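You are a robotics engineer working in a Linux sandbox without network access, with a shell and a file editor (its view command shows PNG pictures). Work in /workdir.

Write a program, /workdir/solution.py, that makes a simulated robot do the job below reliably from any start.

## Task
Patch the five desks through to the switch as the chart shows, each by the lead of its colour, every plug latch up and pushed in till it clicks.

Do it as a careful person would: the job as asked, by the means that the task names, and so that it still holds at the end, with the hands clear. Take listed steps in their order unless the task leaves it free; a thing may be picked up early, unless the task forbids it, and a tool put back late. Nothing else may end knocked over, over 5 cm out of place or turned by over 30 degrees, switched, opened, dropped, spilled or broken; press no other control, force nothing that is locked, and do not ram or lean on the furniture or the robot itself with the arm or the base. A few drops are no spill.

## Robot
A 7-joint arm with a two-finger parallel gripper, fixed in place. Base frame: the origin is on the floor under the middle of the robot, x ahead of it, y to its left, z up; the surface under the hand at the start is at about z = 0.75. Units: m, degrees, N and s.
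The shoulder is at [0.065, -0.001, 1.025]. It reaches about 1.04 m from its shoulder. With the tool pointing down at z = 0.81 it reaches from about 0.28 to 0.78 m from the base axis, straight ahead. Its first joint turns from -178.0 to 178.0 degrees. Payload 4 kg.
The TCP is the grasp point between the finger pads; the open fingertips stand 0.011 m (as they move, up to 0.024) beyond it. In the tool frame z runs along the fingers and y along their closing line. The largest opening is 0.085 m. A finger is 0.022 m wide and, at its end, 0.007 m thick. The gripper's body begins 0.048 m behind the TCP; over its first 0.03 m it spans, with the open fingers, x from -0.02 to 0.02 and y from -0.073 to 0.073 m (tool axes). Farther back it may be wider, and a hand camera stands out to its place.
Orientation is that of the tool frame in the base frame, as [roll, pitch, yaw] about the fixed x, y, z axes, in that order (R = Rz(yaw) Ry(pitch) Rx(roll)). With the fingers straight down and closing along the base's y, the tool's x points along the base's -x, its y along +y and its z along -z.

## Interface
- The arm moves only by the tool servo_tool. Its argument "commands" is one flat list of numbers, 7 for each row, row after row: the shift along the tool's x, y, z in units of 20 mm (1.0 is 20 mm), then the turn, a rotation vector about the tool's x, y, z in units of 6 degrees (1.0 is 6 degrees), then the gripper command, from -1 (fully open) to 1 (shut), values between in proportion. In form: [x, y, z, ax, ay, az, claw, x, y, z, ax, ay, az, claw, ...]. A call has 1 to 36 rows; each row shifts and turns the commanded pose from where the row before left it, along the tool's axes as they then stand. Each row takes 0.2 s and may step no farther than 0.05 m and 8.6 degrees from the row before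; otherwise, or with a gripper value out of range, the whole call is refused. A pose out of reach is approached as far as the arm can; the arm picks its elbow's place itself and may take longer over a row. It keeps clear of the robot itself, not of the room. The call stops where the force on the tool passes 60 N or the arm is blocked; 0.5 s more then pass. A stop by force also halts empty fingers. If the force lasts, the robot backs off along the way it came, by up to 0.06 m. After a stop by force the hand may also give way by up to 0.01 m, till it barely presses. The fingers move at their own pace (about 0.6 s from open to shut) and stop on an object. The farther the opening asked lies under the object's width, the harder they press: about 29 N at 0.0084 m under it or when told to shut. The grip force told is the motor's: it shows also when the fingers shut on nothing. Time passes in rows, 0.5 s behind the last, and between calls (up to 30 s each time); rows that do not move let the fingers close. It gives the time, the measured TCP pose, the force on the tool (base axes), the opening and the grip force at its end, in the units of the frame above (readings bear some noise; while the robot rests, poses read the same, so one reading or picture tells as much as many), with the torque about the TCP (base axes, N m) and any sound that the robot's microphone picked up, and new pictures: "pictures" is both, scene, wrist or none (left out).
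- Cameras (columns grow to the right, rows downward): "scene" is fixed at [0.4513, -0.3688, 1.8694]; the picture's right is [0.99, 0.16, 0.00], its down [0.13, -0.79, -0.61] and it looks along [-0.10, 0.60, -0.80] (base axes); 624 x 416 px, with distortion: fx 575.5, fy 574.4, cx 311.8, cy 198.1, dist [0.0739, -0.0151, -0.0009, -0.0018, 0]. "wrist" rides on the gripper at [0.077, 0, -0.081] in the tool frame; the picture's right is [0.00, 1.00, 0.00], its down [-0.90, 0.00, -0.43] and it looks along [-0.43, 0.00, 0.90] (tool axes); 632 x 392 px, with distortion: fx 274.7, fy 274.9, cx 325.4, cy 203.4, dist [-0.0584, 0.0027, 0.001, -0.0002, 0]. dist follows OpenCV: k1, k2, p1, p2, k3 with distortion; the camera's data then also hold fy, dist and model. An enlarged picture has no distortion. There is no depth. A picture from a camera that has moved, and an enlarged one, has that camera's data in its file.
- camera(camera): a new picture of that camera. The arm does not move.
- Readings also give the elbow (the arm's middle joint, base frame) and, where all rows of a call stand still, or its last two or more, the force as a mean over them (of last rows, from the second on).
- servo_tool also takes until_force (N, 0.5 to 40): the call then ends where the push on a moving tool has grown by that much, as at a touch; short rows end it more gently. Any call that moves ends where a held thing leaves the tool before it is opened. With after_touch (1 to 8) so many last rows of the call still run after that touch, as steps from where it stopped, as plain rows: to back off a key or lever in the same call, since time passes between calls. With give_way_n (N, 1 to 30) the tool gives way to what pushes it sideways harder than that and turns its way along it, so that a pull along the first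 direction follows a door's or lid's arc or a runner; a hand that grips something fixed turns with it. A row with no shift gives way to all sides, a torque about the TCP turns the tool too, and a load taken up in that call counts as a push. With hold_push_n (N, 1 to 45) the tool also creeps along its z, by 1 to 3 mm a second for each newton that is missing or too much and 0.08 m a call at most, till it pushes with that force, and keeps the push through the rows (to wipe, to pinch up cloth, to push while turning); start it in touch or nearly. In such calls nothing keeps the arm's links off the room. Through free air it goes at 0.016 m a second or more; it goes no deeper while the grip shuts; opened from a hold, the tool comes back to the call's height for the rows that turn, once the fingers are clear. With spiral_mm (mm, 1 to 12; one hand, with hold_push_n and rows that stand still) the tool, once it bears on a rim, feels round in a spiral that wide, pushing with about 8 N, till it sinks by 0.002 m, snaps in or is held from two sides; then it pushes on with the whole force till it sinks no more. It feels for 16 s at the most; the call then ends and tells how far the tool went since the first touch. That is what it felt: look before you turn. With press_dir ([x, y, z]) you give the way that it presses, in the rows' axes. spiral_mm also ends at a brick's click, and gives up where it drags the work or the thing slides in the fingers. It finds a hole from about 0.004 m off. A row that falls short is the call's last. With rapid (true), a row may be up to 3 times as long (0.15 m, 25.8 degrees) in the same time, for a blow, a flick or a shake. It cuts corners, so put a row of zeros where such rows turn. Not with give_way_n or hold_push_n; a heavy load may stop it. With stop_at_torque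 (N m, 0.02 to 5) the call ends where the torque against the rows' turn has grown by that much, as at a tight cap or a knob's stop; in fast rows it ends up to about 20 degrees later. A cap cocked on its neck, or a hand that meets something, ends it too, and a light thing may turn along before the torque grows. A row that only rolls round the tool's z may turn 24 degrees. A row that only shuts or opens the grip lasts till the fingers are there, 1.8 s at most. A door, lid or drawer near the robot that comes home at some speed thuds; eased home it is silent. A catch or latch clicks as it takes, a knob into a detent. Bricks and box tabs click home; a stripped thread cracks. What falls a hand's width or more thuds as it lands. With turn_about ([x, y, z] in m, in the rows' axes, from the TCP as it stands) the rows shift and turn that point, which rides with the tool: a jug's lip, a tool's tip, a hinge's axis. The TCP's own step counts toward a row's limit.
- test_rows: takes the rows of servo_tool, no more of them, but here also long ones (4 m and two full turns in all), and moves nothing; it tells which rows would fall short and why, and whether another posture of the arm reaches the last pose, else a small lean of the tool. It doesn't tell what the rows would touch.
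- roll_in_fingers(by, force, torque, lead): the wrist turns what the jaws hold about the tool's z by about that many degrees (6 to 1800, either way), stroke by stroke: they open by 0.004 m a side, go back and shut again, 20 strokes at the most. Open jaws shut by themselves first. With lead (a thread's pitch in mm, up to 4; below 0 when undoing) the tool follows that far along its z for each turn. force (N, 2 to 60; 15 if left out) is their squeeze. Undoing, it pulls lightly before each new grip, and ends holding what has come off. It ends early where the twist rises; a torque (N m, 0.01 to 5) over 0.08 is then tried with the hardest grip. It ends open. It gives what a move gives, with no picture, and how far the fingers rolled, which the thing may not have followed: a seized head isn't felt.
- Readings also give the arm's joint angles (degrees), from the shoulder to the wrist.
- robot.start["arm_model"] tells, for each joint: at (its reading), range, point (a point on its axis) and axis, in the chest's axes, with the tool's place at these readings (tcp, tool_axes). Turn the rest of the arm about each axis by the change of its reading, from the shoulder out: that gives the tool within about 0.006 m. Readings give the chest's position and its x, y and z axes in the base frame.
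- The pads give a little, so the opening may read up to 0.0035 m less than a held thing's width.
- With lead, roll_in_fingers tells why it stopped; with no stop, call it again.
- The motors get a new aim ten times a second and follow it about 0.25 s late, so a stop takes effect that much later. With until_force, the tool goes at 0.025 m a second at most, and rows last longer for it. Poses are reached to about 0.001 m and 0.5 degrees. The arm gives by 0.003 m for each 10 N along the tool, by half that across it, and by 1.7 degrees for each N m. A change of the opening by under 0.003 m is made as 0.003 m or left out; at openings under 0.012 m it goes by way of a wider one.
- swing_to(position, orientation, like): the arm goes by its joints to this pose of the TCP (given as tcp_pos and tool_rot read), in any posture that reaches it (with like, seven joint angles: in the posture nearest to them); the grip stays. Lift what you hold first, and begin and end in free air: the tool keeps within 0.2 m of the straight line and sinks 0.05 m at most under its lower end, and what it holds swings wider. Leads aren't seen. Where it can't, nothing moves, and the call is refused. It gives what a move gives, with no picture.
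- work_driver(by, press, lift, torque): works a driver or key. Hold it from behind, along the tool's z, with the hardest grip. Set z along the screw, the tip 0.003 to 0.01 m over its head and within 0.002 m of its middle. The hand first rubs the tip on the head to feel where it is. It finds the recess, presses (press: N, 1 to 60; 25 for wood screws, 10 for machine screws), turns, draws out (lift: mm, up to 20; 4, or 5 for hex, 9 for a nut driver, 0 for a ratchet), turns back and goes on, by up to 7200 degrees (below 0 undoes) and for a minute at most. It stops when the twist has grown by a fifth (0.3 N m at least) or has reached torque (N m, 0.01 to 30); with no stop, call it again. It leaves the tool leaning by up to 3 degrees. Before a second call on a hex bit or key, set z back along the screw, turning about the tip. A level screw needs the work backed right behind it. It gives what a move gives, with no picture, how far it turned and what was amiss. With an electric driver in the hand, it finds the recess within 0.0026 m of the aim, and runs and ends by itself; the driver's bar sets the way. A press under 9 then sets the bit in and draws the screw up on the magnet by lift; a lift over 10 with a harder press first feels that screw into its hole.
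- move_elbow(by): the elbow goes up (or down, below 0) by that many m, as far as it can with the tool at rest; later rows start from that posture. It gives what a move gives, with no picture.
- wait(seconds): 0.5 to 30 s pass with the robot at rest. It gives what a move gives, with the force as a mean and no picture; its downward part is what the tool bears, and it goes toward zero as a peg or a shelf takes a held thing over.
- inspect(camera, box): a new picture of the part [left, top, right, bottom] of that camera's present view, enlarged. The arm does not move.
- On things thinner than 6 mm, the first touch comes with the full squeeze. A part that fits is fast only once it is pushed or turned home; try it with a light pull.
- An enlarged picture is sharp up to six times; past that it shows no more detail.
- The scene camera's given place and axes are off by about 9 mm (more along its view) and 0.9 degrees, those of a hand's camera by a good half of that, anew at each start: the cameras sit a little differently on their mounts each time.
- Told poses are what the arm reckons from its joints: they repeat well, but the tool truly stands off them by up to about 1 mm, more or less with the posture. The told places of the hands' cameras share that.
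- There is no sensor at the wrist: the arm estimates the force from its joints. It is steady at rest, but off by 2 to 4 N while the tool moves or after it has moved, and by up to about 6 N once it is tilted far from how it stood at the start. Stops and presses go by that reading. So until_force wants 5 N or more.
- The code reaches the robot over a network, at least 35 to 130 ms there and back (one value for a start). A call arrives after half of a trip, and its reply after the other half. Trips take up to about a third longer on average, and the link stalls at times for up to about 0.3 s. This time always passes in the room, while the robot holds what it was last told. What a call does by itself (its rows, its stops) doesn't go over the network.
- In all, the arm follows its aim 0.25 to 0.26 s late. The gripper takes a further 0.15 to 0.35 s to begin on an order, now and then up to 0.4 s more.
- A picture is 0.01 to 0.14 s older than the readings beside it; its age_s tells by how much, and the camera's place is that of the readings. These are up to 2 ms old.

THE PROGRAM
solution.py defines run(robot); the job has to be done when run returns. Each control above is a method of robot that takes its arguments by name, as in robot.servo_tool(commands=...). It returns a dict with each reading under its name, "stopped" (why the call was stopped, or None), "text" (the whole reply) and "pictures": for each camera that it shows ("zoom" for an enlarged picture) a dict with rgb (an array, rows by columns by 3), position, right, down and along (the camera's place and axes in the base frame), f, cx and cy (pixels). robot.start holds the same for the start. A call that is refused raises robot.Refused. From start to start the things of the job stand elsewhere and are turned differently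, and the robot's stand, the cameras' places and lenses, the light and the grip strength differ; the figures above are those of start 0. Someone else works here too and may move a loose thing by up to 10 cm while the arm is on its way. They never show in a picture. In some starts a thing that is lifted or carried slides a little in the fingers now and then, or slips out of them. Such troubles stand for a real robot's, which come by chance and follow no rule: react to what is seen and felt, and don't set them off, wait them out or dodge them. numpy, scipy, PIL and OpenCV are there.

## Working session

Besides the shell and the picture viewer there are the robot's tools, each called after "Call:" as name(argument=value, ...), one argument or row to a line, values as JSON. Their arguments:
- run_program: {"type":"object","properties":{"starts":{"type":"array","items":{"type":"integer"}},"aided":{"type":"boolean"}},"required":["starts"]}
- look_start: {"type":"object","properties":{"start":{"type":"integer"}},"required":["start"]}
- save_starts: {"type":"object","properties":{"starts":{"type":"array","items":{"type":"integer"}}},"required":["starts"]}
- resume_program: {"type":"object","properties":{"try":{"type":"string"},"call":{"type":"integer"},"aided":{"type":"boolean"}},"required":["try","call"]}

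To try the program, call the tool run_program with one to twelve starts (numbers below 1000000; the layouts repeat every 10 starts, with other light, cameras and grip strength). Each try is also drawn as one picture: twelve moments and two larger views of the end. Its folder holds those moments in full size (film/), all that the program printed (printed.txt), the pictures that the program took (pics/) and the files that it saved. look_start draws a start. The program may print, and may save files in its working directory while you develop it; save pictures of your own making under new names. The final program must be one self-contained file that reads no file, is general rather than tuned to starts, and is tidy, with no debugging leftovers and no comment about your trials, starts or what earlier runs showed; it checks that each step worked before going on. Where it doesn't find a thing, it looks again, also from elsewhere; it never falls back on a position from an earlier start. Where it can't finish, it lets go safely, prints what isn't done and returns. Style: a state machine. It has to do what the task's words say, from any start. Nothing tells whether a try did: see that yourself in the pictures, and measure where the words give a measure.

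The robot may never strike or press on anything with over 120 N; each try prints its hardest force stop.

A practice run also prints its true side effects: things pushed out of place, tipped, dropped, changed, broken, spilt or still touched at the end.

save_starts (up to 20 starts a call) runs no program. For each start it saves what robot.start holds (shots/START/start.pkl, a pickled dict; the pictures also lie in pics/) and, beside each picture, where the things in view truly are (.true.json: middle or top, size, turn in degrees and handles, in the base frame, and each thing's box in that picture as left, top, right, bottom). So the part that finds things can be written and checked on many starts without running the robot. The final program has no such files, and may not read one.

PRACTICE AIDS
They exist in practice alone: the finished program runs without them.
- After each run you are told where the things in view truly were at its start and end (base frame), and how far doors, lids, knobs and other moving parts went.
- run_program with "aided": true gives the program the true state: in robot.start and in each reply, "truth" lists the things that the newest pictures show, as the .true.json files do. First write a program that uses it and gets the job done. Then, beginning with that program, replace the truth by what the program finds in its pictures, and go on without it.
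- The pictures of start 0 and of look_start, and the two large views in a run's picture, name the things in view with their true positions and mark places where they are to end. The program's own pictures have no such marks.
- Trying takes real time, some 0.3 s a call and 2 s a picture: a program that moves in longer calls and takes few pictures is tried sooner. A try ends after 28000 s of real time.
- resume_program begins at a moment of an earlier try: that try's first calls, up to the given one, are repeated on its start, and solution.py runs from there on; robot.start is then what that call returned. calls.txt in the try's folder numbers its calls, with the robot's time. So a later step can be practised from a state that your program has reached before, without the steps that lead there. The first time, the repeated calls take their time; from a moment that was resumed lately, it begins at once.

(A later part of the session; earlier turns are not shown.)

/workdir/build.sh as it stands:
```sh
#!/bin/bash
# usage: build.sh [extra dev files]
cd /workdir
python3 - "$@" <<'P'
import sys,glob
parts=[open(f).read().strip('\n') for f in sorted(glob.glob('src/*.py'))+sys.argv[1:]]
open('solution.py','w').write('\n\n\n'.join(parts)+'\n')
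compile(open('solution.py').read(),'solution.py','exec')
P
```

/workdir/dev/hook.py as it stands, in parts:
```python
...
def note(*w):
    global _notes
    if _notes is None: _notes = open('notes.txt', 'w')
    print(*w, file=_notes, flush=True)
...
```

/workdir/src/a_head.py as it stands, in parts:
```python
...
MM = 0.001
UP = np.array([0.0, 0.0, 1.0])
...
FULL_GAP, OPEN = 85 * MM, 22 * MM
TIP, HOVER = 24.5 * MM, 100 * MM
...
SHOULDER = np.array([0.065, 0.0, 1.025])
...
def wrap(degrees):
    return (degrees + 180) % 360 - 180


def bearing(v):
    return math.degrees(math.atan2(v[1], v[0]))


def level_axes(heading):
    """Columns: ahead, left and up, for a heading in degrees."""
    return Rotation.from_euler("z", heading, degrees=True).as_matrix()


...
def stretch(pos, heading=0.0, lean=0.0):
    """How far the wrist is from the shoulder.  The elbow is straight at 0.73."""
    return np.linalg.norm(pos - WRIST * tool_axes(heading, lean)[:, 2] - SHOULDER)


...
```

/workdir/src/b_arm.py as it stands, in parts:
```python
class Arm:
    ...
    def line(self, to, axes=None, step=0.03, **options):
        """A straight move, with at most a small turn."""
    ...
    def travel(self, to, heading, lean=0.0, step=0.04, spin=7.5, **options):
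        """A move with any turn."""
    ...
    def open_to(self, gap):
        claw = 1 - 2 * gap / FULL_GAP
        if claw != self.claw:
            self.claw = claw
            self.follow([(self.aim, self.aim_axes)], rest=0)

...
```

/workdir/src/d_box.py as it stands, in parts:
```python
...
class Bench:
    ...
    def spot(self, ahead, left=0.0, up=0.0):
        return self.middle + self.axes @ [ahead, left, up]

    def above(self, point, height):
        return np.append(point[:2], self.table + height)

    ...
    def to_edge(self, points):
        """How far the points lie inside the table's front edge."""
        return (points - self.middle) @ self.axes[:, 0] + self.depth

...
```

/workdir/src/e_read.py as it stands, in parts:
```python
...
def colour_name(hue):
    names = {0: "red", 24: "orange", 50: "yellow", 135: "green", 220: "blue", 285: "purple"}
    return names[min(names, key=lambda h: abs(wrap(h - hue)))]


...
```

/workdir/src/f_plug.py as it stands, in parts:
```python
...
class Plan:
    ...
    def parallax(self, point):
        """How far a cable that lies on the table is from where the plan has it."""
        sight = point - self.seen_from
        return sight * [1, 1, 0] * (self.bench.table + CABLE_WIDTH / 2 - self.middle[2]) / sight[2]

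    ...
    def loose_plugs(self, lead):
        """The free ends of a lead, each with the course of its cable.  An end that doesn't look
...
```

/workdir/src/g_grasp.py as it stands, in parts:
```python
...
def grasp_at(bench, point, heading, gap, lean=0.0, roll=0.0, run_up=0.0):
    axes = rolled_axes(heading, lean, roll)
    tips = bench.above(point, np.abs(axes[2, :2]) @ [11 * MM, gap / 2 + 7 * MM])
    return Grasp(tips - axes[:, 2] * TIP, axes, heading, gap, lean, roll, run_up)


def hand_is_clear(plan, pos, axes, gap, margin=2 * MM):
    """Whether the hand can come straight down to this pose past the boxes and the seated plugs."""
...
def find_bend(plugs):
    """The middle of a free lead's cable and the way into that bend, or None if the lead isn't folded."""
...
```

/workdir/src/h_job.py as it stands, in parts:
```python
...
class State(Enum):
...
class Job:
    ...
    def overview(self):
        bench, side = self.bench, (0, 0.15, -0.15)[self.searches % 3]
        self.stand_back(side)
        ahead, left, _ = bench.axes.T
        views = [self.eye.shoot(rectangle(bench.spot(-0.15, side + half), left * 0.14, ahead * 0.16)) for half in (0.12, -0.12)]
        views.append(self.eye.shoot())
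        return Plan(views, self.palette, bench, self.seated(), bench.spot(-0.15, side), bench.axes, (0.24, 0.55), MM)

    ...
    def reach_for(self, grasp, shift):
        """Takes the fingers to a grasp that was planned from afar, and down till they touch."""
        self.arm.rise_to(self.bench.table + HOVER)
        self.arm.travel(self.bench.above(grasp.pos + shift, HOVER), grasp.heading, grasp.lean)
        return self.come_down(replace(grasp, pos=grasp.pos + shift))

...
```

View /workdir/tmp/a.png

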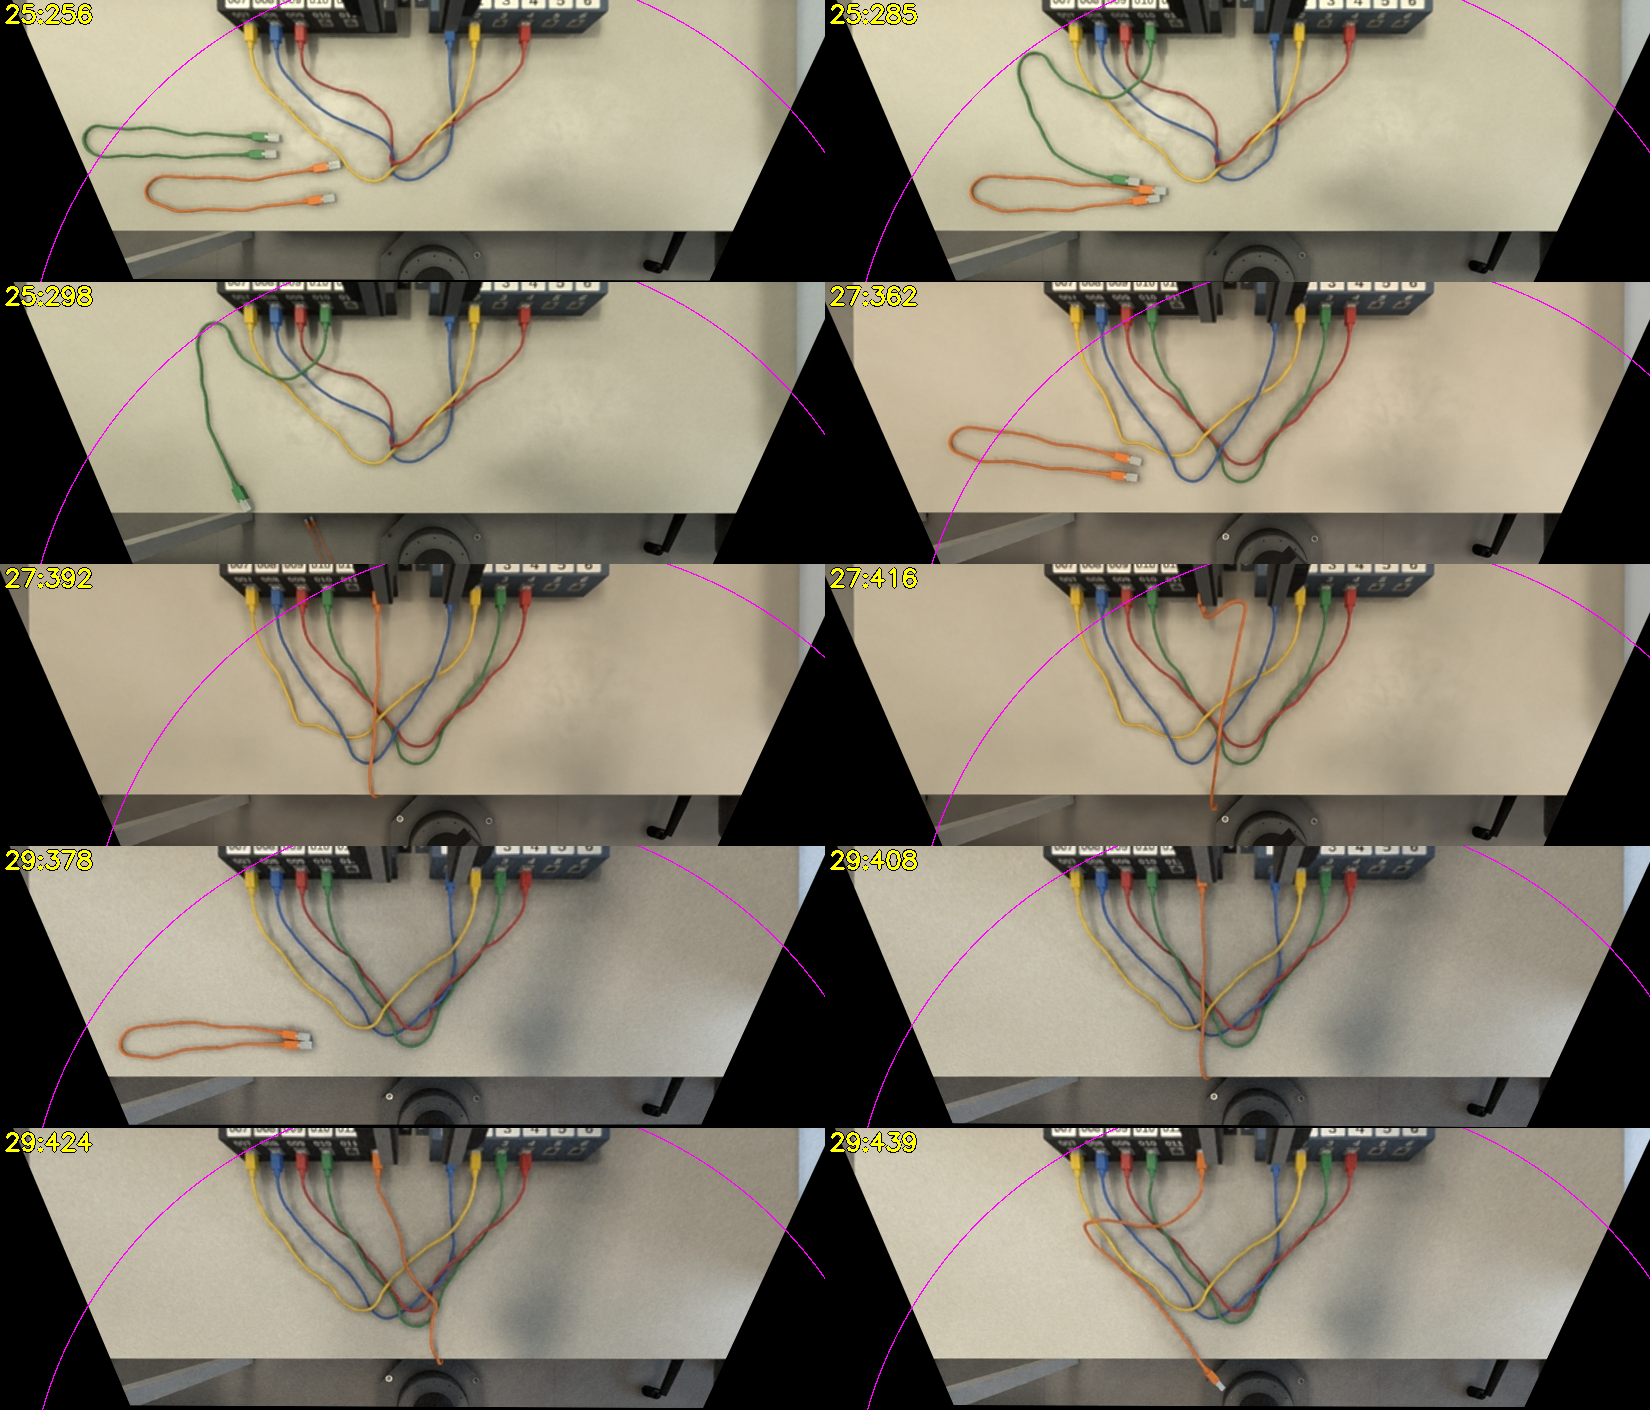

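```bash
cd /workdir && cp -r src tmp/src_025 && sed -n 1,235p src/f_plug.py
```

```text
BARE, HIDDEN = -1, -2
LINK = 4 * MM


class Palette:
    """Tells the leads apart by the hues that the chart gives them."""

    def __init__(self, white, hues):
        self.white, self.hues = white, np.array(hues)

    def classify(self, view):
        """For each pixel the lead that it shows, or BARE."""
        hue, saturation, chroma = colour_of(cv2.GaussianBlur(view.rgb, (0, 0), 0.7), self.white)
        off = np.abs(wrap(hue[..., None] - self.hues))
        lead = off.argmin(2)
        # Green is the palest lead, and shadows tend to blue.
        least = np.where(np.abs(self.hues - 140) < 40, 0.2, 0.3)[lead]
        vivid = (off.min(2) < 30) & (saturation > least) & (chroma > 0.07)
        leads = np.full(lead.shape, BARE, np.int16)
        for k in range(len(self.hues)):
            own = np.where(vivid & (lead == k), chroma, 0)
            leads[own > 0.48 * cv2.dilate(own, np.ones((7, 7)))] = k
        return leads


def paint_hull(image, pixels, value):
    hull = cv2.convexHull(np.clip(pixels, -5000, 5000).round().astype(np.int32))
    cv2.fillConvexPoly(image, hull, value)


def block(middle, axes, low, high):
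    """The eight corners of a cuboid that is given in local coordinates."""
    return middle + np.array([[x, y, z] for x in (low[0], high[0]) for y in (low[1], high[1])
                              for z in (low[2], high[2])]) @ axes.T


def patch(xs, ys):
    """A level grid of points, given in millimetres."""
    return np.stack(np.meshgrid(xs, ys, [0.0], indexing="ij"), -1).reshape(-1, 3) * MM


@dataclass(eq=False)
class Plug:
    lead: int
    pos: np.ndarray
    axes: np.ndarray
    score: float = 0.0
    cable: np.ndarray = None
    unseen: float = 0.0

    @property
    def heading(self):
        return bearing(self.axes[:, 0])

    def at(self, x, y=0.0, z=0.0):
        return self.pos + self.axes @ [x, y, z]

    def hull(self, margin=0.0):
        return block(self.pos, self.axes, np.array([TAIL, -BOOT[1], -BOOT[2]]) - margin,
                     np.array([NOSE[0], BOOT[1], BOOT[2]]) + margin)


class Plan:
    """The table from above: which lead lies where."""

    def __init__(self, views, palette, bench, seated, middle, axes, reach, cell):
        self.bench, self.seated, self.seen_from = bench, seated, views[0].pos
        self.middle, self.axes, self.cell = bench.above(middle, 7 * MM), axes, cell
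        xs, ys = (np.arange(-r, r, cell) for r in reach)
        self.corner = np.array([xs[0], ys[0]])
        points = grid(self.middle, axes[:, 0], xs, axes[:, 1], ys)
        self.leads = np.full(points.shape[:2], HIDDEN, np.int16)
        for view in views:
            leads = palette.classify(view)
            for solid in [box.corners() for box in bench.boxes] + [plug.hull(1.5 * MM) for plug in seated]:
                paint_hull(leads, view.project(solid), HIDDEN)
            pixels = view.project(points).astype(np.float32)
            seen = cv2.remap(leads, pixels[..., 0], pixels[..., 1], cv2.INTER_NEAREST, borderValue=HIDDEN)
            self.leads = np.where(self.leads == HIDDEN, seen, self.leads)
        behind = (points - bench.middle) @ bench.axes[:, 0] > BOX_DEPTH
        self.leads[behind] = self.leads[[0, -1]] = self.leads[:, [0, -1]] = HIDDEN
        # Where two colours meet, they blend into specks of a third.
        self.solid = np.where(self.leads >= 0, BARE, self.leads)
        for lead in range(LEADS):
            parts, _ = ndimage.label(self.leads == lead)
            self.solid[(parts > 0) & (np.bincount(parts.ravel())[parts] * cell ** 2 > 50 * MM ** 2)] = lead

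    def cells(self, points):
        return ((np.asarray(points) - self.middle) @ self.axes[:, :2] - self.corner) / self.cell

    def points(self, rows_and_columns):
        return self.middle + (self.corner + rows_and_columns[..., ::-1] * self.cell) @ self.axes[:, :2].T

    def parallax(self, point):
        """How far a cable that lies on the table is from where the plan has it."""
        sight = point - self.seen_from
        return sight * [1, 1, 0] * (self.bench.table + CABLE_WIDTH / 2 - self.middle[2]) / sight[2]

    def lookup(self, points, image=None):
        image = self.leads if image is None else image
        column, row = np.moveaxis(np.round(self.cells(points)).astype(int), -1, 0)
        return image[np.clip(row, 0, image.shape[0] - 1), np.clip(column, 0, image.shape[1] - 1)]

    def mask(self, chosen, blur):
        return cv2.GaussianBlur(np.float32(chosen), (0, 0), blur / self.cell)

    def search(self, lead):
        """The plugs of one lead: a coloured boot, its tail behind, and no colour beside or ahead."""
        def share(xs, ys, image):
            return np.array([self.lookup(spots[:, None] + patch(xs, ys) @ level_axes(heading).T, image).mean(1)
                             for heading in headings])

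        own = self.mask(self.leads == lead, 0.9 * MM)
        maybe = own + 0.5 * self.mask((self.leads != lead) & (self.leads >= 0), 0.9 * MM)
        size, stride = round(11 * MM / self.cell), round(1.5 * MM / self.cell)
        likely = (cv2.blur(maybe, (size, size)) > 0.62) & (cv2.blur(own, (2 * size, 2 * size)) > 0.2)
        spots, headings = self.points(np.argwhere(likely[::stride, ::stride]) * stride), np.arange(0, 360, 5)
        if not len(spots):
            return []
        flanks = np.sort([0.5 * share((-9, -3, 3, 9), [side * 10], own) + 0.3 * share((-19, -23), [side * 6.5], own)
                          for side in (1, -1)], axis=0)
        scores = (share(range(-10, 11, 4), (-5.5, -2, 2, 5.5), maybe) + 0.4 * share(range(-30, -13, 3), (-1, 1), maybe)
                  - 0.5 * share((15.5, 19, 23, 27), (-4, 0, 4), own) - 0.8 * flanks[0] - 0.2 * flanks[1]) / 1.4
        plugs = []
        while scores.max() > 0.58:
            turn, spot = np.unravel_index(scores.argmax(), scores.shape)
            plugs.append(Plug(lead, spots[spot] - UP * MM, level_axes(headings[turn]), scores.max()))
            local = (spots - spots[spot]) @ plugs[-1].axes
            scores[:, (np.abs(local[:, 0]) < 24 * MM) & (np.abs(local[:, 1]) < 10 * MM)] = 0
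        return plugs

    def trace(self, lead, start, heading=None):
        """The course of a cable from a point on it, followed under others, up to a boot or as far as it shows."""
        own, filled = self.mask(self.leads == lead, 1.5 * MM), self.mask(self.leads != BARE, 1.5 * MM)
        gain = 1.3 * np.clip(2 * own - 0.6, 0, 1) + 1.1 * filled - 1.3
        boots = ndimage.distance_transform_edt(ndimage.distance_transform_edt(own > 0.5) * self.cell < 6.2 * MM) * self.cell < 5 * MM
        start, turns = np.append(start[:2], self.middle[2]), np.radians([-24, -13, -6, 0, 6, 13, 24])
        if heading is None:
            paths, angles = np.tile(start, (18, 1, 1)), np.radians(np.arange(0, 360, 20))
        else:
            paths = (start + np.outer(np.arange(-3, 4) * MM, level_axes(heading)[:, 1]))[:, None]
            angles = np.full(len(paths), math.radians(heading))
        scores, in_boot, best_score, best = np.zeros(len(paths)), np.zeros(len(paths)), 0, paths[3]
        for n in range(round(1.08 * CABLE_LENGTH / LINK)):
            parent = np.repeat(np.arange(len(paths)), len(turns))
            turn = np.tile(turns, len(paths))
            angles = angles[parent] + turn
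            ends = paths[parent, -1] + LINK * np.column_stack([np.cos(angles), np.sin(angles), 0 * angles])
            in_boot = in_boot[parent] + ((in_boot[parent] > 0) | self.lookup(ends, boots) & (n > 6))
            scores = scores[parent] + self.lookup(ends, gain) - np.where(in_boot, 30, 3) * turn ** 2 - 100 * (in_boot > 6)
            order = np.argsort(-scores)
            kinds = np.column_stack([ends[order, :2] / (2 * MM), angles[order] / 0.2]).round()
            keep = order[np.sort(np.unique(kinds, axis=0, return_index=True)[1])[:120]]
            paths = np.concatenate([paths[parent[keep]], ends[keep, None]], 1)
            angles, scores, in_boot = angles[keep], scores[keep], in_boot[keep]
            if scores[0] > best_score:
                best_score, best = scores[0], paths[0]
            if scores[0] < best_score - 25:
                break
            if n > 12:
                column, row = self.cells(paths[0, -12]).round().astype(int)
                spent = gain[max(row - 3, 0):max(row + 4, 0), max(column - 3, 0):max(column + 4, 0)]
                spent[:] = np.minimum(spent, -0.2)
        return best

    def whole_course(self, lead):
        """The course of a cable, traced both ways from its longest piece."""
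        parts, count = ndimage.label(self.leads == lead)
        if not count:
            return []
        windows = ndimage.find_objects(parts)
        cells = np.argwhere(parts == 1 + max(range(count), key=lambda k: sum(side.stop - side.start for side in windows[k])))
        half = self.trace(lead, self.points(cells[len(cells) // 2]))
        return half if len(half) < 13 else np.vstack([half[:-10:-1], self.trace(lead, half[-10], bearing(half[-13] - half[-9]))])

    def loose_plugs(self, lead):
        """The free ends of a lead, each with the course of its cable.  An end that doesn't look
        like a plug, as under other cables or over the table's edge, has the score zero."""
        def end_of(course, unseen):
            way = unit(course[-6] - course[-11])
            near = [p for p in plugs if np.linalg.norm(p.pos[:2] - course[-2, :2]) < 25 * MM and p.axes[:, 0] @ way > 0.5
                    and np.linalg.norm(course[-20:] - p.at(TAIL), axis=1).min() < 6 * MM]
            plug = near[0] if near else Plug(lead, self.bench.above(course[-3], BOOT[2]), level_axes(bearing(way)))
            tail = np.linalg.norm(course[-20:] - plug.at(TAIL), axis=1)[::-1].argmin()
            return Plug(lead, plug.pos, plug.axes, plug.score, course[::-1][tail:], 0 if near else max(unseen, 0))

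        plugs = self.search(lead)
        ends = [plug for plug in self.seated if plug.lead == lead]
        seated = len(ends)
        for plug in plugs:
            if plug.score > 0.74 and len(ends) < 2:
                plug.cable = self.trace(lead, plug.at(TAIL), plug.heading + 180)
                if len(plug.cable) > 12 or plug.score > 0.85:
                    ends.append(plug)
        if len(ends) < 2:
            course = self.trace(lead, ends[0].at(TAIL), ends[0].heading + 180) if ends else []
            whole = self.whole_course(lead) if len(course) * LINK < 0.85 * CABLE_LENGTH else []
            if len(whole) > len(course) + 10:
                backward = ends and np.linalg.norm(whole[-1] - ends[0].pos) < np.linalg.norm(whole[0] - ends[0].pos)
                course = whole[::-1] if backward else whole
            if len(course) > 24:
                unseen = (CABLE_LENGTH - len(course) * LINK) / (2 - len(ends))
                ends += [end_of(way, unseen) for way in (course, course[::-1])[:2 - len(ends)]]
        return ends[seated:]

    def on_top(self, plug, length=CABLE_LENGTH):
        """The leads whose colour shows on the plug or on that length of its cable, and HIDDEN if part of it can't be seen."""
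        cable = plug.cable[:round(length / LINK) + 1]
        points = cable[:-1, None] + np.diff(cable, axis=0)[:, None] * np.arange(0, 1, MM / LINK)[:, None]
        leads = self.lookup(np.vstack([points.reshape(-1, 3), plug.pos + patch(range(-22, 31), [0]) @ plug.axes.T]), self.solid)
        return {lead for lead in (HIDDEN, *range(LEADS)) if lead != plug.lead and (leads == lead).sum() > 2}

    def touching(self, lead):
        near = cv2.dilate(np.uint8(self.solid == lead), np.ones((round(9 * MM / self.cell),) * 2))
        return set(np.unique(self.solid[near > 0]).tolist())


def boot_shapes():
    """Points on the skin of the boot, of its tail and of the first bit of cable: three convex parts."""
    radius = 1.5 * MM
    ball = np.array([unit(np.array(v) - 1.0) for v in np.ndindex(3, 3, 3) if v != (1, 1, 1)]) * radius
    boot = (block(np.zeros(3), np.eye(3), radius - BOOT, BOOT - radius)[:, None] + ball).reshape(-1, 3)
    turn = np.linspace(0, 2 * np.pi, 16, endpoint=False)

    def ring(x, r):
        return np.column_stack([np.full(16, x), r * np.cos(turn), r * np.sin(turn)])

    return [boot, np.vstack([ring(-BOOT[0], 4.8 * MM), ring(TAIL, 3.2 * MM)]),
            np.vstack([ring(TAIL, 2.3 * MM), ring(TAIL - 12 * MM, 2.3 * MM)])]


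BOOT_SHAPES = boot_shapes()


def outside(pixels, shape):
```

```bash
cd /workdir && sed -n '/^class Bench/,$p' src/d_box.py; cat dev/lib.py; python3 dev/t17.py 025_start120:0 025_start121:0 025_start122:0 025_start123:0 025_start124:0 025_start125:0 025_start126:0 025_start127:0 025_start128:0 025_start129:0
```

```text
class Bench:
    """The left and the right box, and the depth of the table in front of them."""
    boxes: list
    depth: float = 0.3

    def __post_init__(self):
        self.middle = (self.boxes[0].foot + self.boxes[1].foot) / 2
        self.table, self.heading, self.axes = self.middle[2], self.boxes[0].heading, self.boxes[0].axes

    def spot(self, ahead, left=0.0, up=0.0):
        return self.middle + self.axes @ [ahead, left, up]

    def above(self, point, height):
        return np.append(point[:2], self.table + height)

    def room(self, point):
        return min(box.distance(point) for box in self.boxes)

    def to_edge(self, points):
        """How far the points lie inside the table's front edge."""
        return (points - self.middle) @ self.axes[:, 0] + self.depth

    def survey_table(self, view):
        """Notes where the table ends in front.  Returns its colour, which serves as the neutral one."""
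        fronts = np.arange(0.05, 0.45, 2 * MM)
        points = grid(self.middle, self.axes[:, 1], np.arange(-0.3, 0.3, 5 * MM), -self.axes[:, 0], fronts)
        colours = ndimage.median_filter(np.median(view.sample(points), 1), (9, 1))
        steps = np.abs(np.log((colours[3:] + 8) / (colours[:-3] + 8))).max(1)
        self.depth = fronts[np.argmax((steps > 0.2) & (fronts[:-3] > 0.2) | (fronts[:-3] > 0.43)) + 2]
        return np.median(colours[fronts < 0.25], 0)


def find_boxes(view):
    """Rows of six labels at the height of a box's lid."""
    spots = []
    for quad in bright_quads(view):
        corners = view.on_level(quad, TABLE_Z + BOX_HEIGHT)
        sides = np.sort(np.linalg.norm(corners - np.roll(corners, 1, 0), axis=1))
        fits = np.abs(sides / np.repeat(LABEL_SIZE[::-1], 2) - 1).max() < 0.25
        if fits and all(np.linalg.norm(corners.mean(0) - s) > 10 * MM for s in spots):
            spots.append(corners.mean(0))
    boxes = []
    for a in spots:
        for b in spots:
            if abs(np.linalg.norm(b - a) / (PITCH * (PORTS - 1)) - 1) > 0.08 or np.cross(b - a, a)[2] < 0:
                continue
            gaps = np.linalg.norm(np.linspace(a, b, PORTS)[:, None] - np.array(spots), axis=2).min(1)
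            if (gaps < 5 * MM).sum() >= PORTS - 1:
                heading = bearing(b - a) + 90
                boxes.append(Box((a + b) / 2 - level_axes(heading) @ [LABEL_BACK, 0, BOX_HEIGHT], heading))
    return boxes


def calibrate(views, boxes, mount):
    """Fits the camera's mount and the boxes' places to the frames and labels in the views; each view
    may also stand a little off its told pose.  Returns the mount, the boxes, the marks seen on each
    box and the typical miss in pixels."""
    shared = 7 + 3 * len(boxes)

    def unpack(x):
        return [Box(np.array([*x[7 + 3 * k:9 + 3 * k], x[6]]), math.degrees(x[9 + 3 * k])) for k in range(len(boxes))]

    def predict(x):
        marks = np.concatenate([box.marks() for box in unpack(x)])
        for (view, _), own in zip(views, x[shared:].reshape(-1, 6)):
            view.remount(x[:6] + own)
        return [view.project(marks) for view, _ in views]

    def match(x, tolerance):
        pairs = []
        for k, ((view, quads), marks) in enumerate(zip(views, predict(x))):
            if not quads:
                continue
            seen = np.array([np.roll(q, r, 0) for quad in quads for q in (quad, quad[::-1]) for r in range(4)])
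            for j, mark in enumerate(marks):
                size = np.linalg.norm(mark[0] - mark[2])
                shift = (seen - mark).mean(1, keepdims=True)
                shape = np.abs(seen - mark - shift).max((1, 2)) / size
                miss = np.linalg.norm(shift[:, 0], axis=1) / size + shape + 10 * (shape > 0.07)
                if miss.min() < tolerance:
                    pairs.append((k, j, seen[miss.argmin()]))
        return pairs

    def misses(x, pairs):
        marks = predict(x)
        return np.concatenate([(marks[k][j] - quad).ravel() for k, j, quad in pairs] + [np.zeros(0)])

    def residuals(x, pairs):
        seen = misses(x, pairs)
        return np.concatenate([seen / (1 + seen ** 2) ** 0.25, (x - usual) / spread])

    places = [v for box in boxes for v in (*box.foot[:2], math.radians(box.heading))]
    usual = np.array([0] * 6 + [TABLE_Z] + places + [0] * 6 * len(views))
    spread = np.array([5 * MM] * 3 + [0.009] * 3 + [MM] + [0.1] * len(places) + ([0.5 * MM] * 3 + [0.0015] * 3) * len(views))
    x = np.concatenate([mount, usual[6:]])
    for tolerance in (0.5, 0.3, 0.15):
        pairs = match(x, tolerance)
        x = least_squares(residuals, x, args=(pairs,), x_scale=MM, max_nfev=12).x
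    counts = Counter(j // (2 * PORTS) for _, j, _ in pairs)
    miss = np.median(np.abs(misses(x, pairs))) if pairs else math.inf
    return x[:6], unpack(x), [counts[k] for k in range(len(boxes))], miss
import glob,pickle,sys,time,json
sys.path.insert(0,'/workdir/dev')
from mont import mont
for f in sorted(glob.glob('/workdir/src/*.py')): exec(compile(open(f).read(),f,'exec'))
def log(run):
    out=[]
    for name in sorted(glob.glob(f'/workdir/runs/{run}/log*.pkl')):
        f=open(name,'rb')
        while True:
            try: out.append(pickle.load(f))
            except Exception: break
    return out
def pics(run):
    L=log(run);out=[];last=None
    for n,name,k,tag,rep in L:
        if 'tcp_pos' in rep:last=rep
        for c,p in (rep.get('pictures') or {}).items(): out.append(dict(n=n,tag=tag,pic=p,rep=last,truth=rep.get('truth')))
    return out
def cal(run):
    d=pickle.load(open(f'/workdir/runs/{run}/cal.pkl','rb'));return d[0],[Box(*x) for x in d[1]]
def bgr(a): return np.clip(a,0,255).astype(np.uint8)[:,:,::-1].copy()
COL=[(0,200,230),(200,80,20),(30,30,200),(60,160,40),(0,120,255)]
def draw_plan(pl,plugs=()):
    im=np.full(pl.leads.shape+(3,),200,np.uint8);im[pl.leads==HIDDEN]=60
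    for k in range(5):im[pl.leads==k]=COL[k]
    for p in plugs:
        q=pl.cells([p.at(x,y) for x,y in((-BOOT[0],-BOOT[1]),(BOOT[0],-BOOT[1]),(NOSE[0],0),(BOOT[0],BOOT[1]),(-BOOT[0],BOOT[1]))])
        cv2.polylines(im,[q.round().astype(np.int32)],True,(0,0,0))
    im=np.ascontiguousarray(im.transpose(1,0,2)[::-1,::-1])
    return im
def draw_plug(im,v,p,col=(0,255,255)):
    for s in BOOT_SHAPES+[block(np.zeros(3),np.eye(3),[BOOT[0],-NOSE[1],NOSE[2]],NOSE)]:
        h=cv2.convexHull(v.project(p.pos+s@p.axes.T).astype(np.float32))
        cv2.polylines(im,[(h*16).astype(np.int32)],True,col,1,cv2.LINE_AA,4)
    return im
def cal(run):
    d=pickle.load(open(f'/workdir/runs/{run}/cal.pkl','rb'));return d[0],[Box(*x) for x in d[1]],(Palette(d[2],d[3]) if len(d)>2 else None)
def tagged(im,t):
    im=im.copy();cv2.putText(im,str(t),(4,22),0,0.8,(0,0,0),4);cv2.putText(im,str(t),(4,22),0,0.8,(0,255,255),2);return im
def states(run):
    out=[];f=open(f'/workdir/runs/{run}/states.pkl','rb')
    while True:
        try: out.append(pickle.load(f))
        except Exception: return out
def rot(rep): return Rotation.from_euler('xyz',rep['tool_rot'],degrees=True).as_matrix()
np.set_printoptions(precision=2,suppress=True,linewidth=200)
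def load_ov(name):
    d=pickle.load(open(f'/workdir/tmp/ov/{name}.pkl','rb'));B=[Box(*b) for b in d['B']];pal=Palette(*d['pal'])
    socks=[Socket(l,B[b],k,'',f) for l,b,k,f,_ in d['socks']];vs=[View(p,d['m']) for p in d['pics']]
    bench=Bench(B);bench.survey_table(vs[-1])
    side=round(((vs[-1].pos-bench.middle)@bench.axes)[1]/0.15)*0.15
    pl=Plan(vs,pal,bench,[s.seat() for s in socks if s.filled],bench.spot(-0.15,side),bench.axes,(0.24,0.55),MM)
    T={k:[t for t in d['truth'] or [] if t['name']==colour_name(pal.hues[k])+' plug' and t['centre'][2]<0.777] for k in range(5)}
    return pl,socks,T,vs
def top(vs,B,half=0.45):
    mid=(B[0].foot+B[1].foot)/2;A=B[0].axes
    g=grid(mid+UP*0.007,-A[:,1],np.arange(-half,half,0.001),-A[:,0],np.arange(-0.04,0.36,0.001));im=np.zeros(g.shape,np.float32)
    for v in vs[::-1]:
        ok=v.shows(g);im[ok]=v.sample(g)[ok]
    return bgr(im*1.2),lambda p:np.stack([half*1e3-(np.asarray(p)-mid)@A[:,1]*1e3,40-(np.asarray(p)-mid)@A[:,0]*1e3],-1)
def mark(im,px,p,col=(255,0,255)):
    cv2.polylines(im,[px([p.at(x,y) for x,y in((-BOOT[0],-BOOT[1]),(BOOT[0],-BOOT[1]),(NOSE[0],0),(BOOT[0],BOOT[1]),(-BOOT[0],BOOT[1]))]).round().astype(np.int32)],True,col)
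    if p.cable is not None and len(p.cable): cv2.polylines(im,[px(p.cable).round().astype(np.int32)],False,(255,255,255))
```

View /workdir/tmp/a.png

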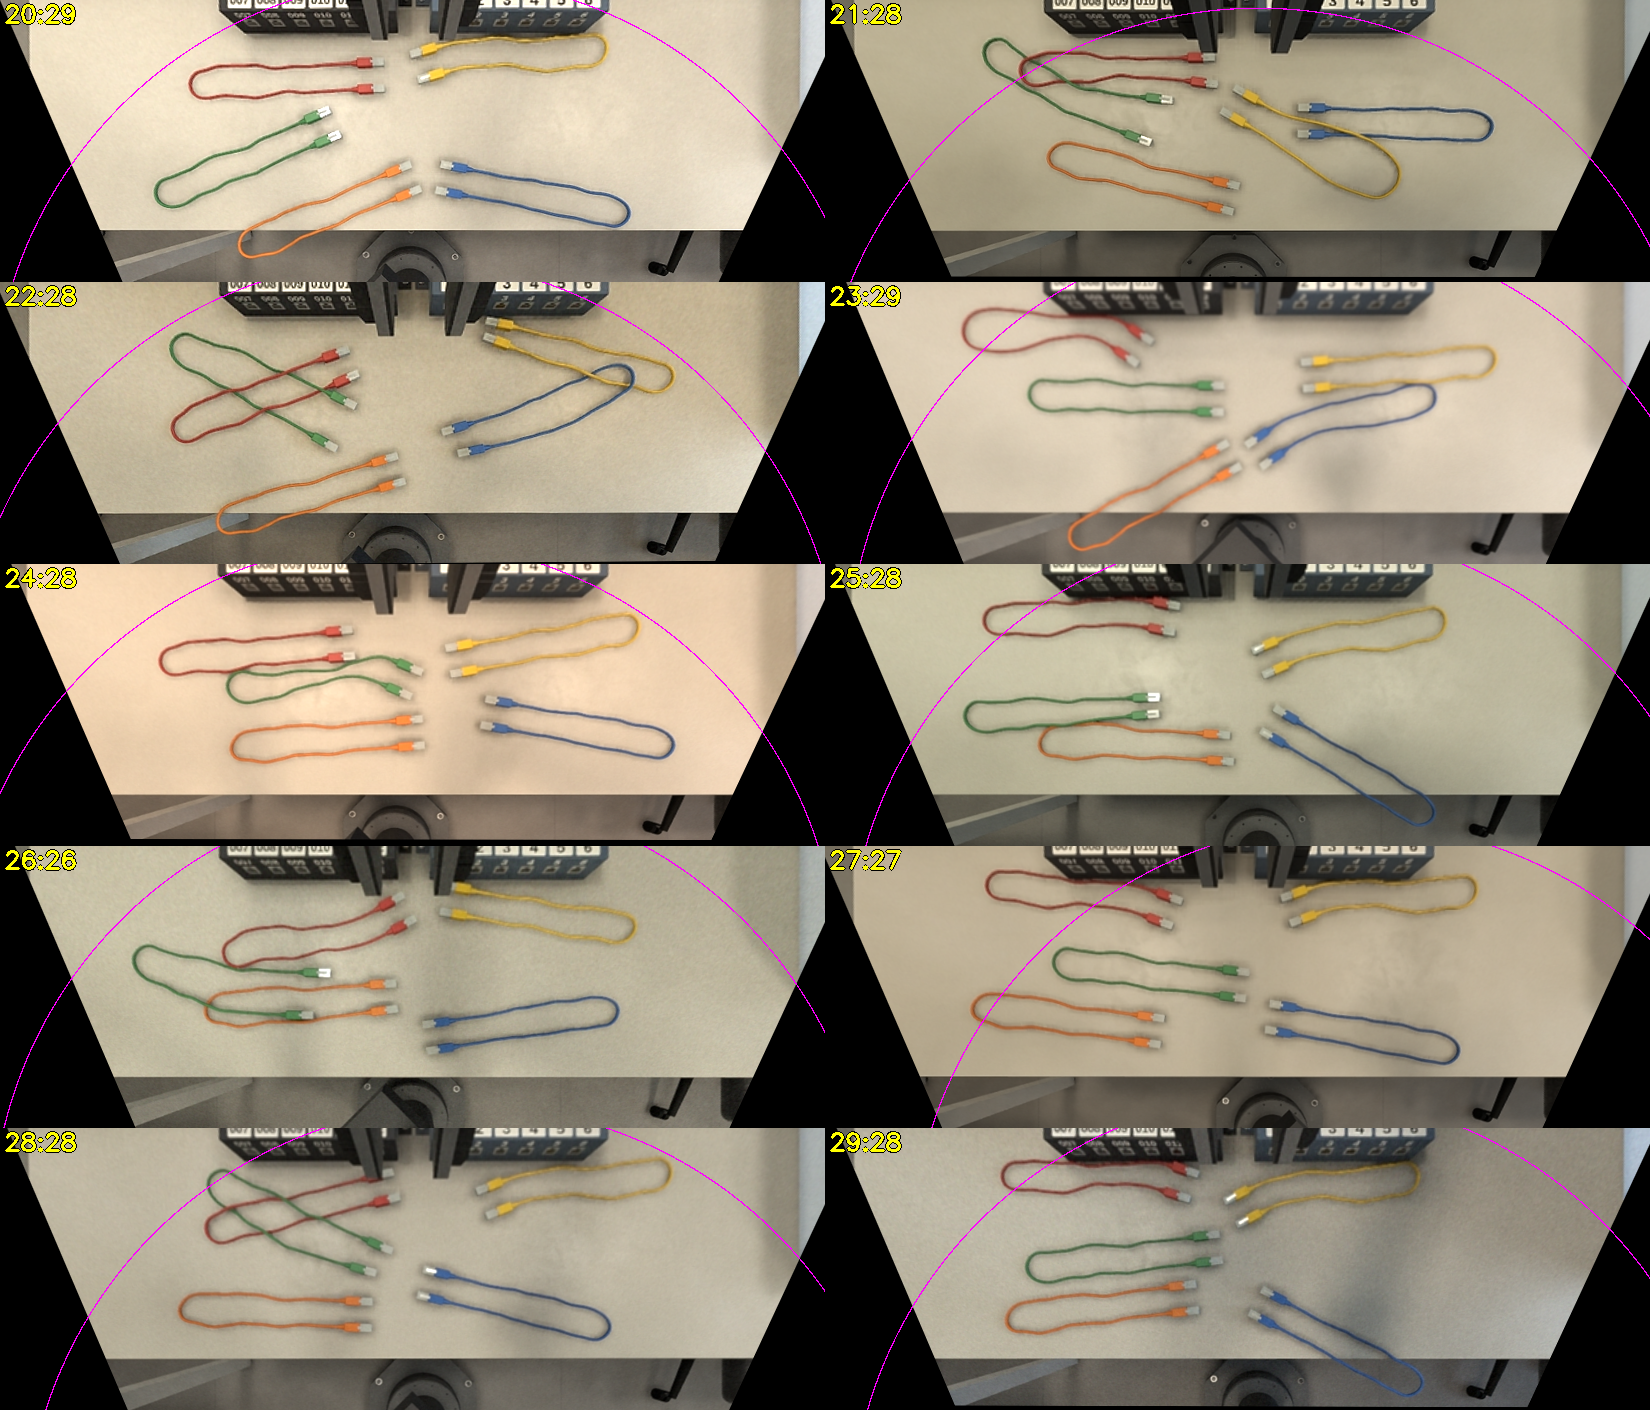

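```bash
cd /workdir && cat > dev/x7.py <<'E'
class Dev2(Dev):
    def choose(s):
        arm, b = s.arm, s.bench
        L = lambda p: np.round((np.asarray(p) - b.middle) @ b.axes / MM).astype(int).tolist()
        def tell(lead, w):
            c = colour_name(s.palette.hues[lead])
            note(w, c, [(L(t['centre']), round(wrap(t['yaw'] + 90 - b.heading)), round(t['tilt'])) for t in s.robot.truth or [] if t['name'] == c + ' plug'])
        for lead, (x, y, h) in [(1, (-0.25, -0.36, -90)), (0, (-0.10, -0.38, -65)), (4, (-0.23, 0.36, 90)), (3, (-0.18, -0.36, -80)), (2, (-0.10, 0.36, 65))]:
            s.robot.tag = 'CHOOSE'; s.plan = s.overview(); s.robot.tag = 'X'
            plugs = s.plan.loose_plugs(lead); tell(lead, 'before')
            found = len(plugs) == 2 and find_bend(plugs)
            if not found: note('no bend'); continue
            bend, inward = found
            heading = min(bearing(inward) + 90, bearing(inward) - 90, key=lambda heading: abs(wrap(heading - bearing(bend - SHOULDER))))
            lean = np.interp(stretch(b.above(bend, HOVER)), [0.68, 0.78], [0, 30])
            g = grasp_at(b, bend + inward * 3 * MM, heading, 20 * MM, lean)
            if b.to_edge(bend) < 0.01 or not hand_is_clear(s.plan, g.pos, g.axes, g.gap): note('no grasp'); continue
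            height = s.reach_for(g, s.plan.parallax(g.pos)); arm.line(arm.aim + UP * 0.6 * MM, rest=0); arm.open_to(0)
            note('pinch', L(bend), round(lean), round(height / MM, 1), round(arm.gap / MM, 1))
            for along, up in ((0.02, 0.12), (0.12, 0.25), (0.24, 0.37)):
                arm.travel(b.above(bend + inward * along, up), heading, lean, step=0.02, until_force=9)
            s.robot.camera(camera='scene'); tell(lead, f'hang {L(arm.pos)} {arm.gap}')
            u = level_axes(b.heading + h)[:, 0]; to = b.spot(x, y); heading += b.heading + h - bearing(inward)
            for k, (along, up) in enumerate(((0.03, 0.37), (0.15, 0.25), (0.26, 0.12), (0.31, 0.04))):
                arm.travel(b.above(to - u * along, up), heading, step=0.02, spin=6)
                s.robot.camera(camera='scene'); tell(lead, f' lay {L(arm.pos)} {round(arm.heading - b.heading)} {arm.gap}')
            arm.open_to(OPEN); arm.line(arm.aim + UP * 0.06)
        s.robot.tag = 'CHOOSE'; s.overview()
        for lead in range(5): tell(lead, 'end')
        return State.DONE
Dev = Dev2
E
./build.sh dev/hook.py dev/trace.py dev/x7.py
```

```text
(no output)
```

Call:
run_program(
  starts=[124,127,128],
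  aided=true,
)

```text
start 124: the program ran to its end; ended at 330 s after 162 calls; force stops 0; side effects: none; picture: runs/026_start124/film.png
truly, at the start (base frame, m): yellow patch lead middle [0.635, 0.203, 0.753]; yellow plug middle [0.49, 0.276, 0.756], turned 56.0 degrees; yellow plug middle [0.514, 0.311, 0.756], turned 56.0 degrees; blue patch lead middle [0.571, 0.059, 0.753]; blue plug middle [0.461, 0.178, 0.756], turned 35.0 degrees; blue plug middle [0.495, 0.202, 0.756], turned 35.0 degrees; red patch lead middle [0.252, 0.555, 0.753]; red plug middle [0.362, 0.436, 0.756], turned -130.0 degrees; red plug middle [0.389, 0.468, 0.756], turned -130.0 degrees; green patch lead middle [0.301, 0.451, 0.753]; green plug middle [0.39, 0.334, 0.756], turned -159.0 degrees; green plug middle [0.429, 0.349, 0.756], turned -159.0 degrees; orange patch lead middle [0.232, 0.377, 0.753]; orange plug middle [0.34, 0.257, 0.756], turned -130.0 degrees; orange plug middle [0.367, 0.289, 0.756], turned -130.0 degrees
truly, at the end (base frame, m): yellow patch lead middle [0.543, 0.165, 0.754]; yellow plug middle [0.706, 0.169, 0.756], turned -103.0 degrees; yellow plug middle [0.693, 0.092, 0.756], turned -103.0 degrees; blue patch lead middle [0.453, 0.123, 0.753]; blue plug middle [0.606, 0.048, 0.756], turned -136.0 degrees; blue plug middle [0.521, -0.031, 0.756], turned -135.0 degrees; red patch lead middle [0.265, 0.427, 0.755]; red plug middle [0.266, 0.591, 0.756], turned 19.0 degrees; red plug middle [0.173, 0.569, 0.756], turned 19.0 degrees; green patch lead middle [0.489, 0.152, 0.755]; green plug middle [0.573, 0.018, 0.756], turned -152.0 degrees; green plug middle [0.637, 0.081, 0.756], turned -157.0 degrees; orange patch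 lead middle [0.235, 0.371, 0.753]; orange plug middle [0.159, 0.518, 0.756], turned 45.0 degrees; orange plug middle [0.082, 0.445, 0.756], turned 46.0 degrees
Not done: yellow lead in 007
Not done: yellow lead in 2
Not done: blue lead in 008
Not done: blue lead in 1
Not done: red lead in 009
Not done: red lead in 4
Not done: green lead in 010
Not done: green lead in 3
Not done: orange lead in 012
Not done: orange lead in 6

start 127: the program ran to its end; ended at 343 s after 164 calls; force stops 0; side effects: none; picture: runs/026_start127/film.png
truly, at the start (base frame, m): yellow patch lead middle [0.537, 0.365, 0.753]; yellow plug middle [0.403, 0.443, 0.756], turned 65.0 degrees; yellow plug middle [0.421, 0.481, 0.756], turned 65.0 degrees; blue patch lead middle [0.356, 0.221, 0.753]; blue plug middle [0.247, 0.341, 0.756], turned 35.0 degrees; blue plug middle [0.282, 0.365, 0.756], turned 35.0 degrees; red patch lead middle [0.162, 0.746, 0.753]; red plug middle [0.233, 0.607, 0.756], turned -156.0 degrees; red plug middle [0.272, 0.624, 0.756], turned -156.0 degrees; green patch lead middle [0.148, 0.579, 0.753]; green plug middle [0.229, 0.439, 0.756], turned -142.0 degrees; green plug middle [0.262, 0.465, 0.756], turned -142.0 degrees; orange patch lead middle [0.001, 0.623, 0.753]; orange plug middle [0.082, 0.483, 0.756], turned -143.0 degrees; orange plug middle [0.115, 0.509, 0.756], turned -143.0 degrees
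truly, at the end (base frame, m): yellow patch lead middle [0.392, 0.289, 0.755]; yellow plug middle [0.555, 0.295, 0.756], turned -93.0 degrees; yellow plug middle [0.532, 0.194, 0.756], turned -95.0 degrees; blue patch lead middle [0.331, 0.296, 0.754]; blue plug middle [0.493, 0.236, 0.757], turned -111.0 degrees; blue plug middle [0.465, 0.266, 0.756], turned -94.0 degrees; red patch lead middle [0.162, 0.746, 0.753]; red plug middle [0.233, 0.607, 0.756], turned -156.0 degrees; red plug middle [0.272, 0.624, 0.756], turned -156.0 degrees; green patch lead middle [0.149, 0.578, 0.753]; green plug middle [0.229, 0.439, 0.756], turned -142.0 degrees; green plug middle [0.264, 0.463, 0.756], turned -142.0 degrees; orange patch lead middle [0.137, 0.553, 0.755]; orange plug middle [0.1, 0.704, 0.756], turned 30.0 degrees; orange plug middle [0.04, 0.692, 0.756], turned 25.0 degrees
Not done: yellow lead in 007
Not done: yellow lead in 2
Not done: blue lead in 008
Not done: blue lead in 1
Not done: red lead in 009
Not done: red lead in 4
Not done: green lead in 010
Not done: green lead in 3
Not done: orange lead in 012
Not done: orange lead in 6

start 128: the program ran to its end; ended at 344 s after 162 calls; force stops 0; side effects: none; picture: runs/026_start128/film.png
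truly, at the start (base frame, m): yellow patch lead middle [0.625, 0.266, 0.753]; yellow plug middle [0.486, 0.336, 0.756], turned 67.0 degrees; yellow plug middle [0.503, 0.375, 0.756], turned 67.0 degrees; blue patch lead middle [0.41, 0.187, 0.753]; blue plug middle [0.309, 0.313, 0.756], turned 31.0 degrees; blue plug middle [0.345, 0.335, 0.756], turned 31.0 degrees; red patch lead middle [0.239, 0.582, 0.754]; red plug middle [0.365, 0.48, 0.756], turned -122.0 degrees; red plug middle [0.385, 0.515, 0.756], turned -123.0 degrees; green patch lead middle [0.227, 0.583, 0.755]; green plug middle [0.261, 0.43, 0.756], turned -151.0 degrees; green plug middle [0.307, 0.438, 0.756], turned -159.0 degrees; orange patch lead middle [0.095, 0.501, 0.753]; orange plug middle [0.188, 0.37, 0.756], turned -137.0 degrees; orange plug middle [0.219, 0.398, 0.756], turned -137.0 degrees
truly, at the end (base frame, m): yellow patch lead middle [0.469, 0.225, 0.754]; yellow plug middle [0.628, 0.213, 0.756], turned -95.0 degrees; yellow plug middle [0.614, 0.148, 0.756], turned -95.0 degrees; blue patch lead middle [0.407, 0.25, 0.754]; blue plug middle [0.568, 0.182, 0.756], turned -111.0 degrees; blue plug middle [0.532, 0.183, 0.759], turned -124.0 degrees; red patch lead middle [0.238, 0.443, 0.758]; red plug middle [0.163, 0.603, 0.756], turned -179.0 degrees; red plug middle [0.31, 0.598, 0.756], turned -174.0 degrees; green patch lead middle [0.394, 0.187, 0.756]; green plug middle [0.478, 0.058, 0.756], turned -132.0 degrees; green plug middle [0.529, 0.084, 0.756], turned -134.0 degrees; orange patch lead middle [0.161, 0.45, 0.753]; orange plug middle [0.113, 0.609, 0.756], turned 42.0 degrees; orange plug middle [0.01, 0.537, 0.756], turned 42.0 degrees
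Not done: yellow lead in 007
Not done: yellow lead in 2
Not done: blue lead in 008
Not done: blue lead in 1
Not done: red lead in 009
Not done: red lead in 4
Not done: green lead in 010
Not done: green lead in 3
Not done: orange lead in 012
Not done: orange lead in 6
```

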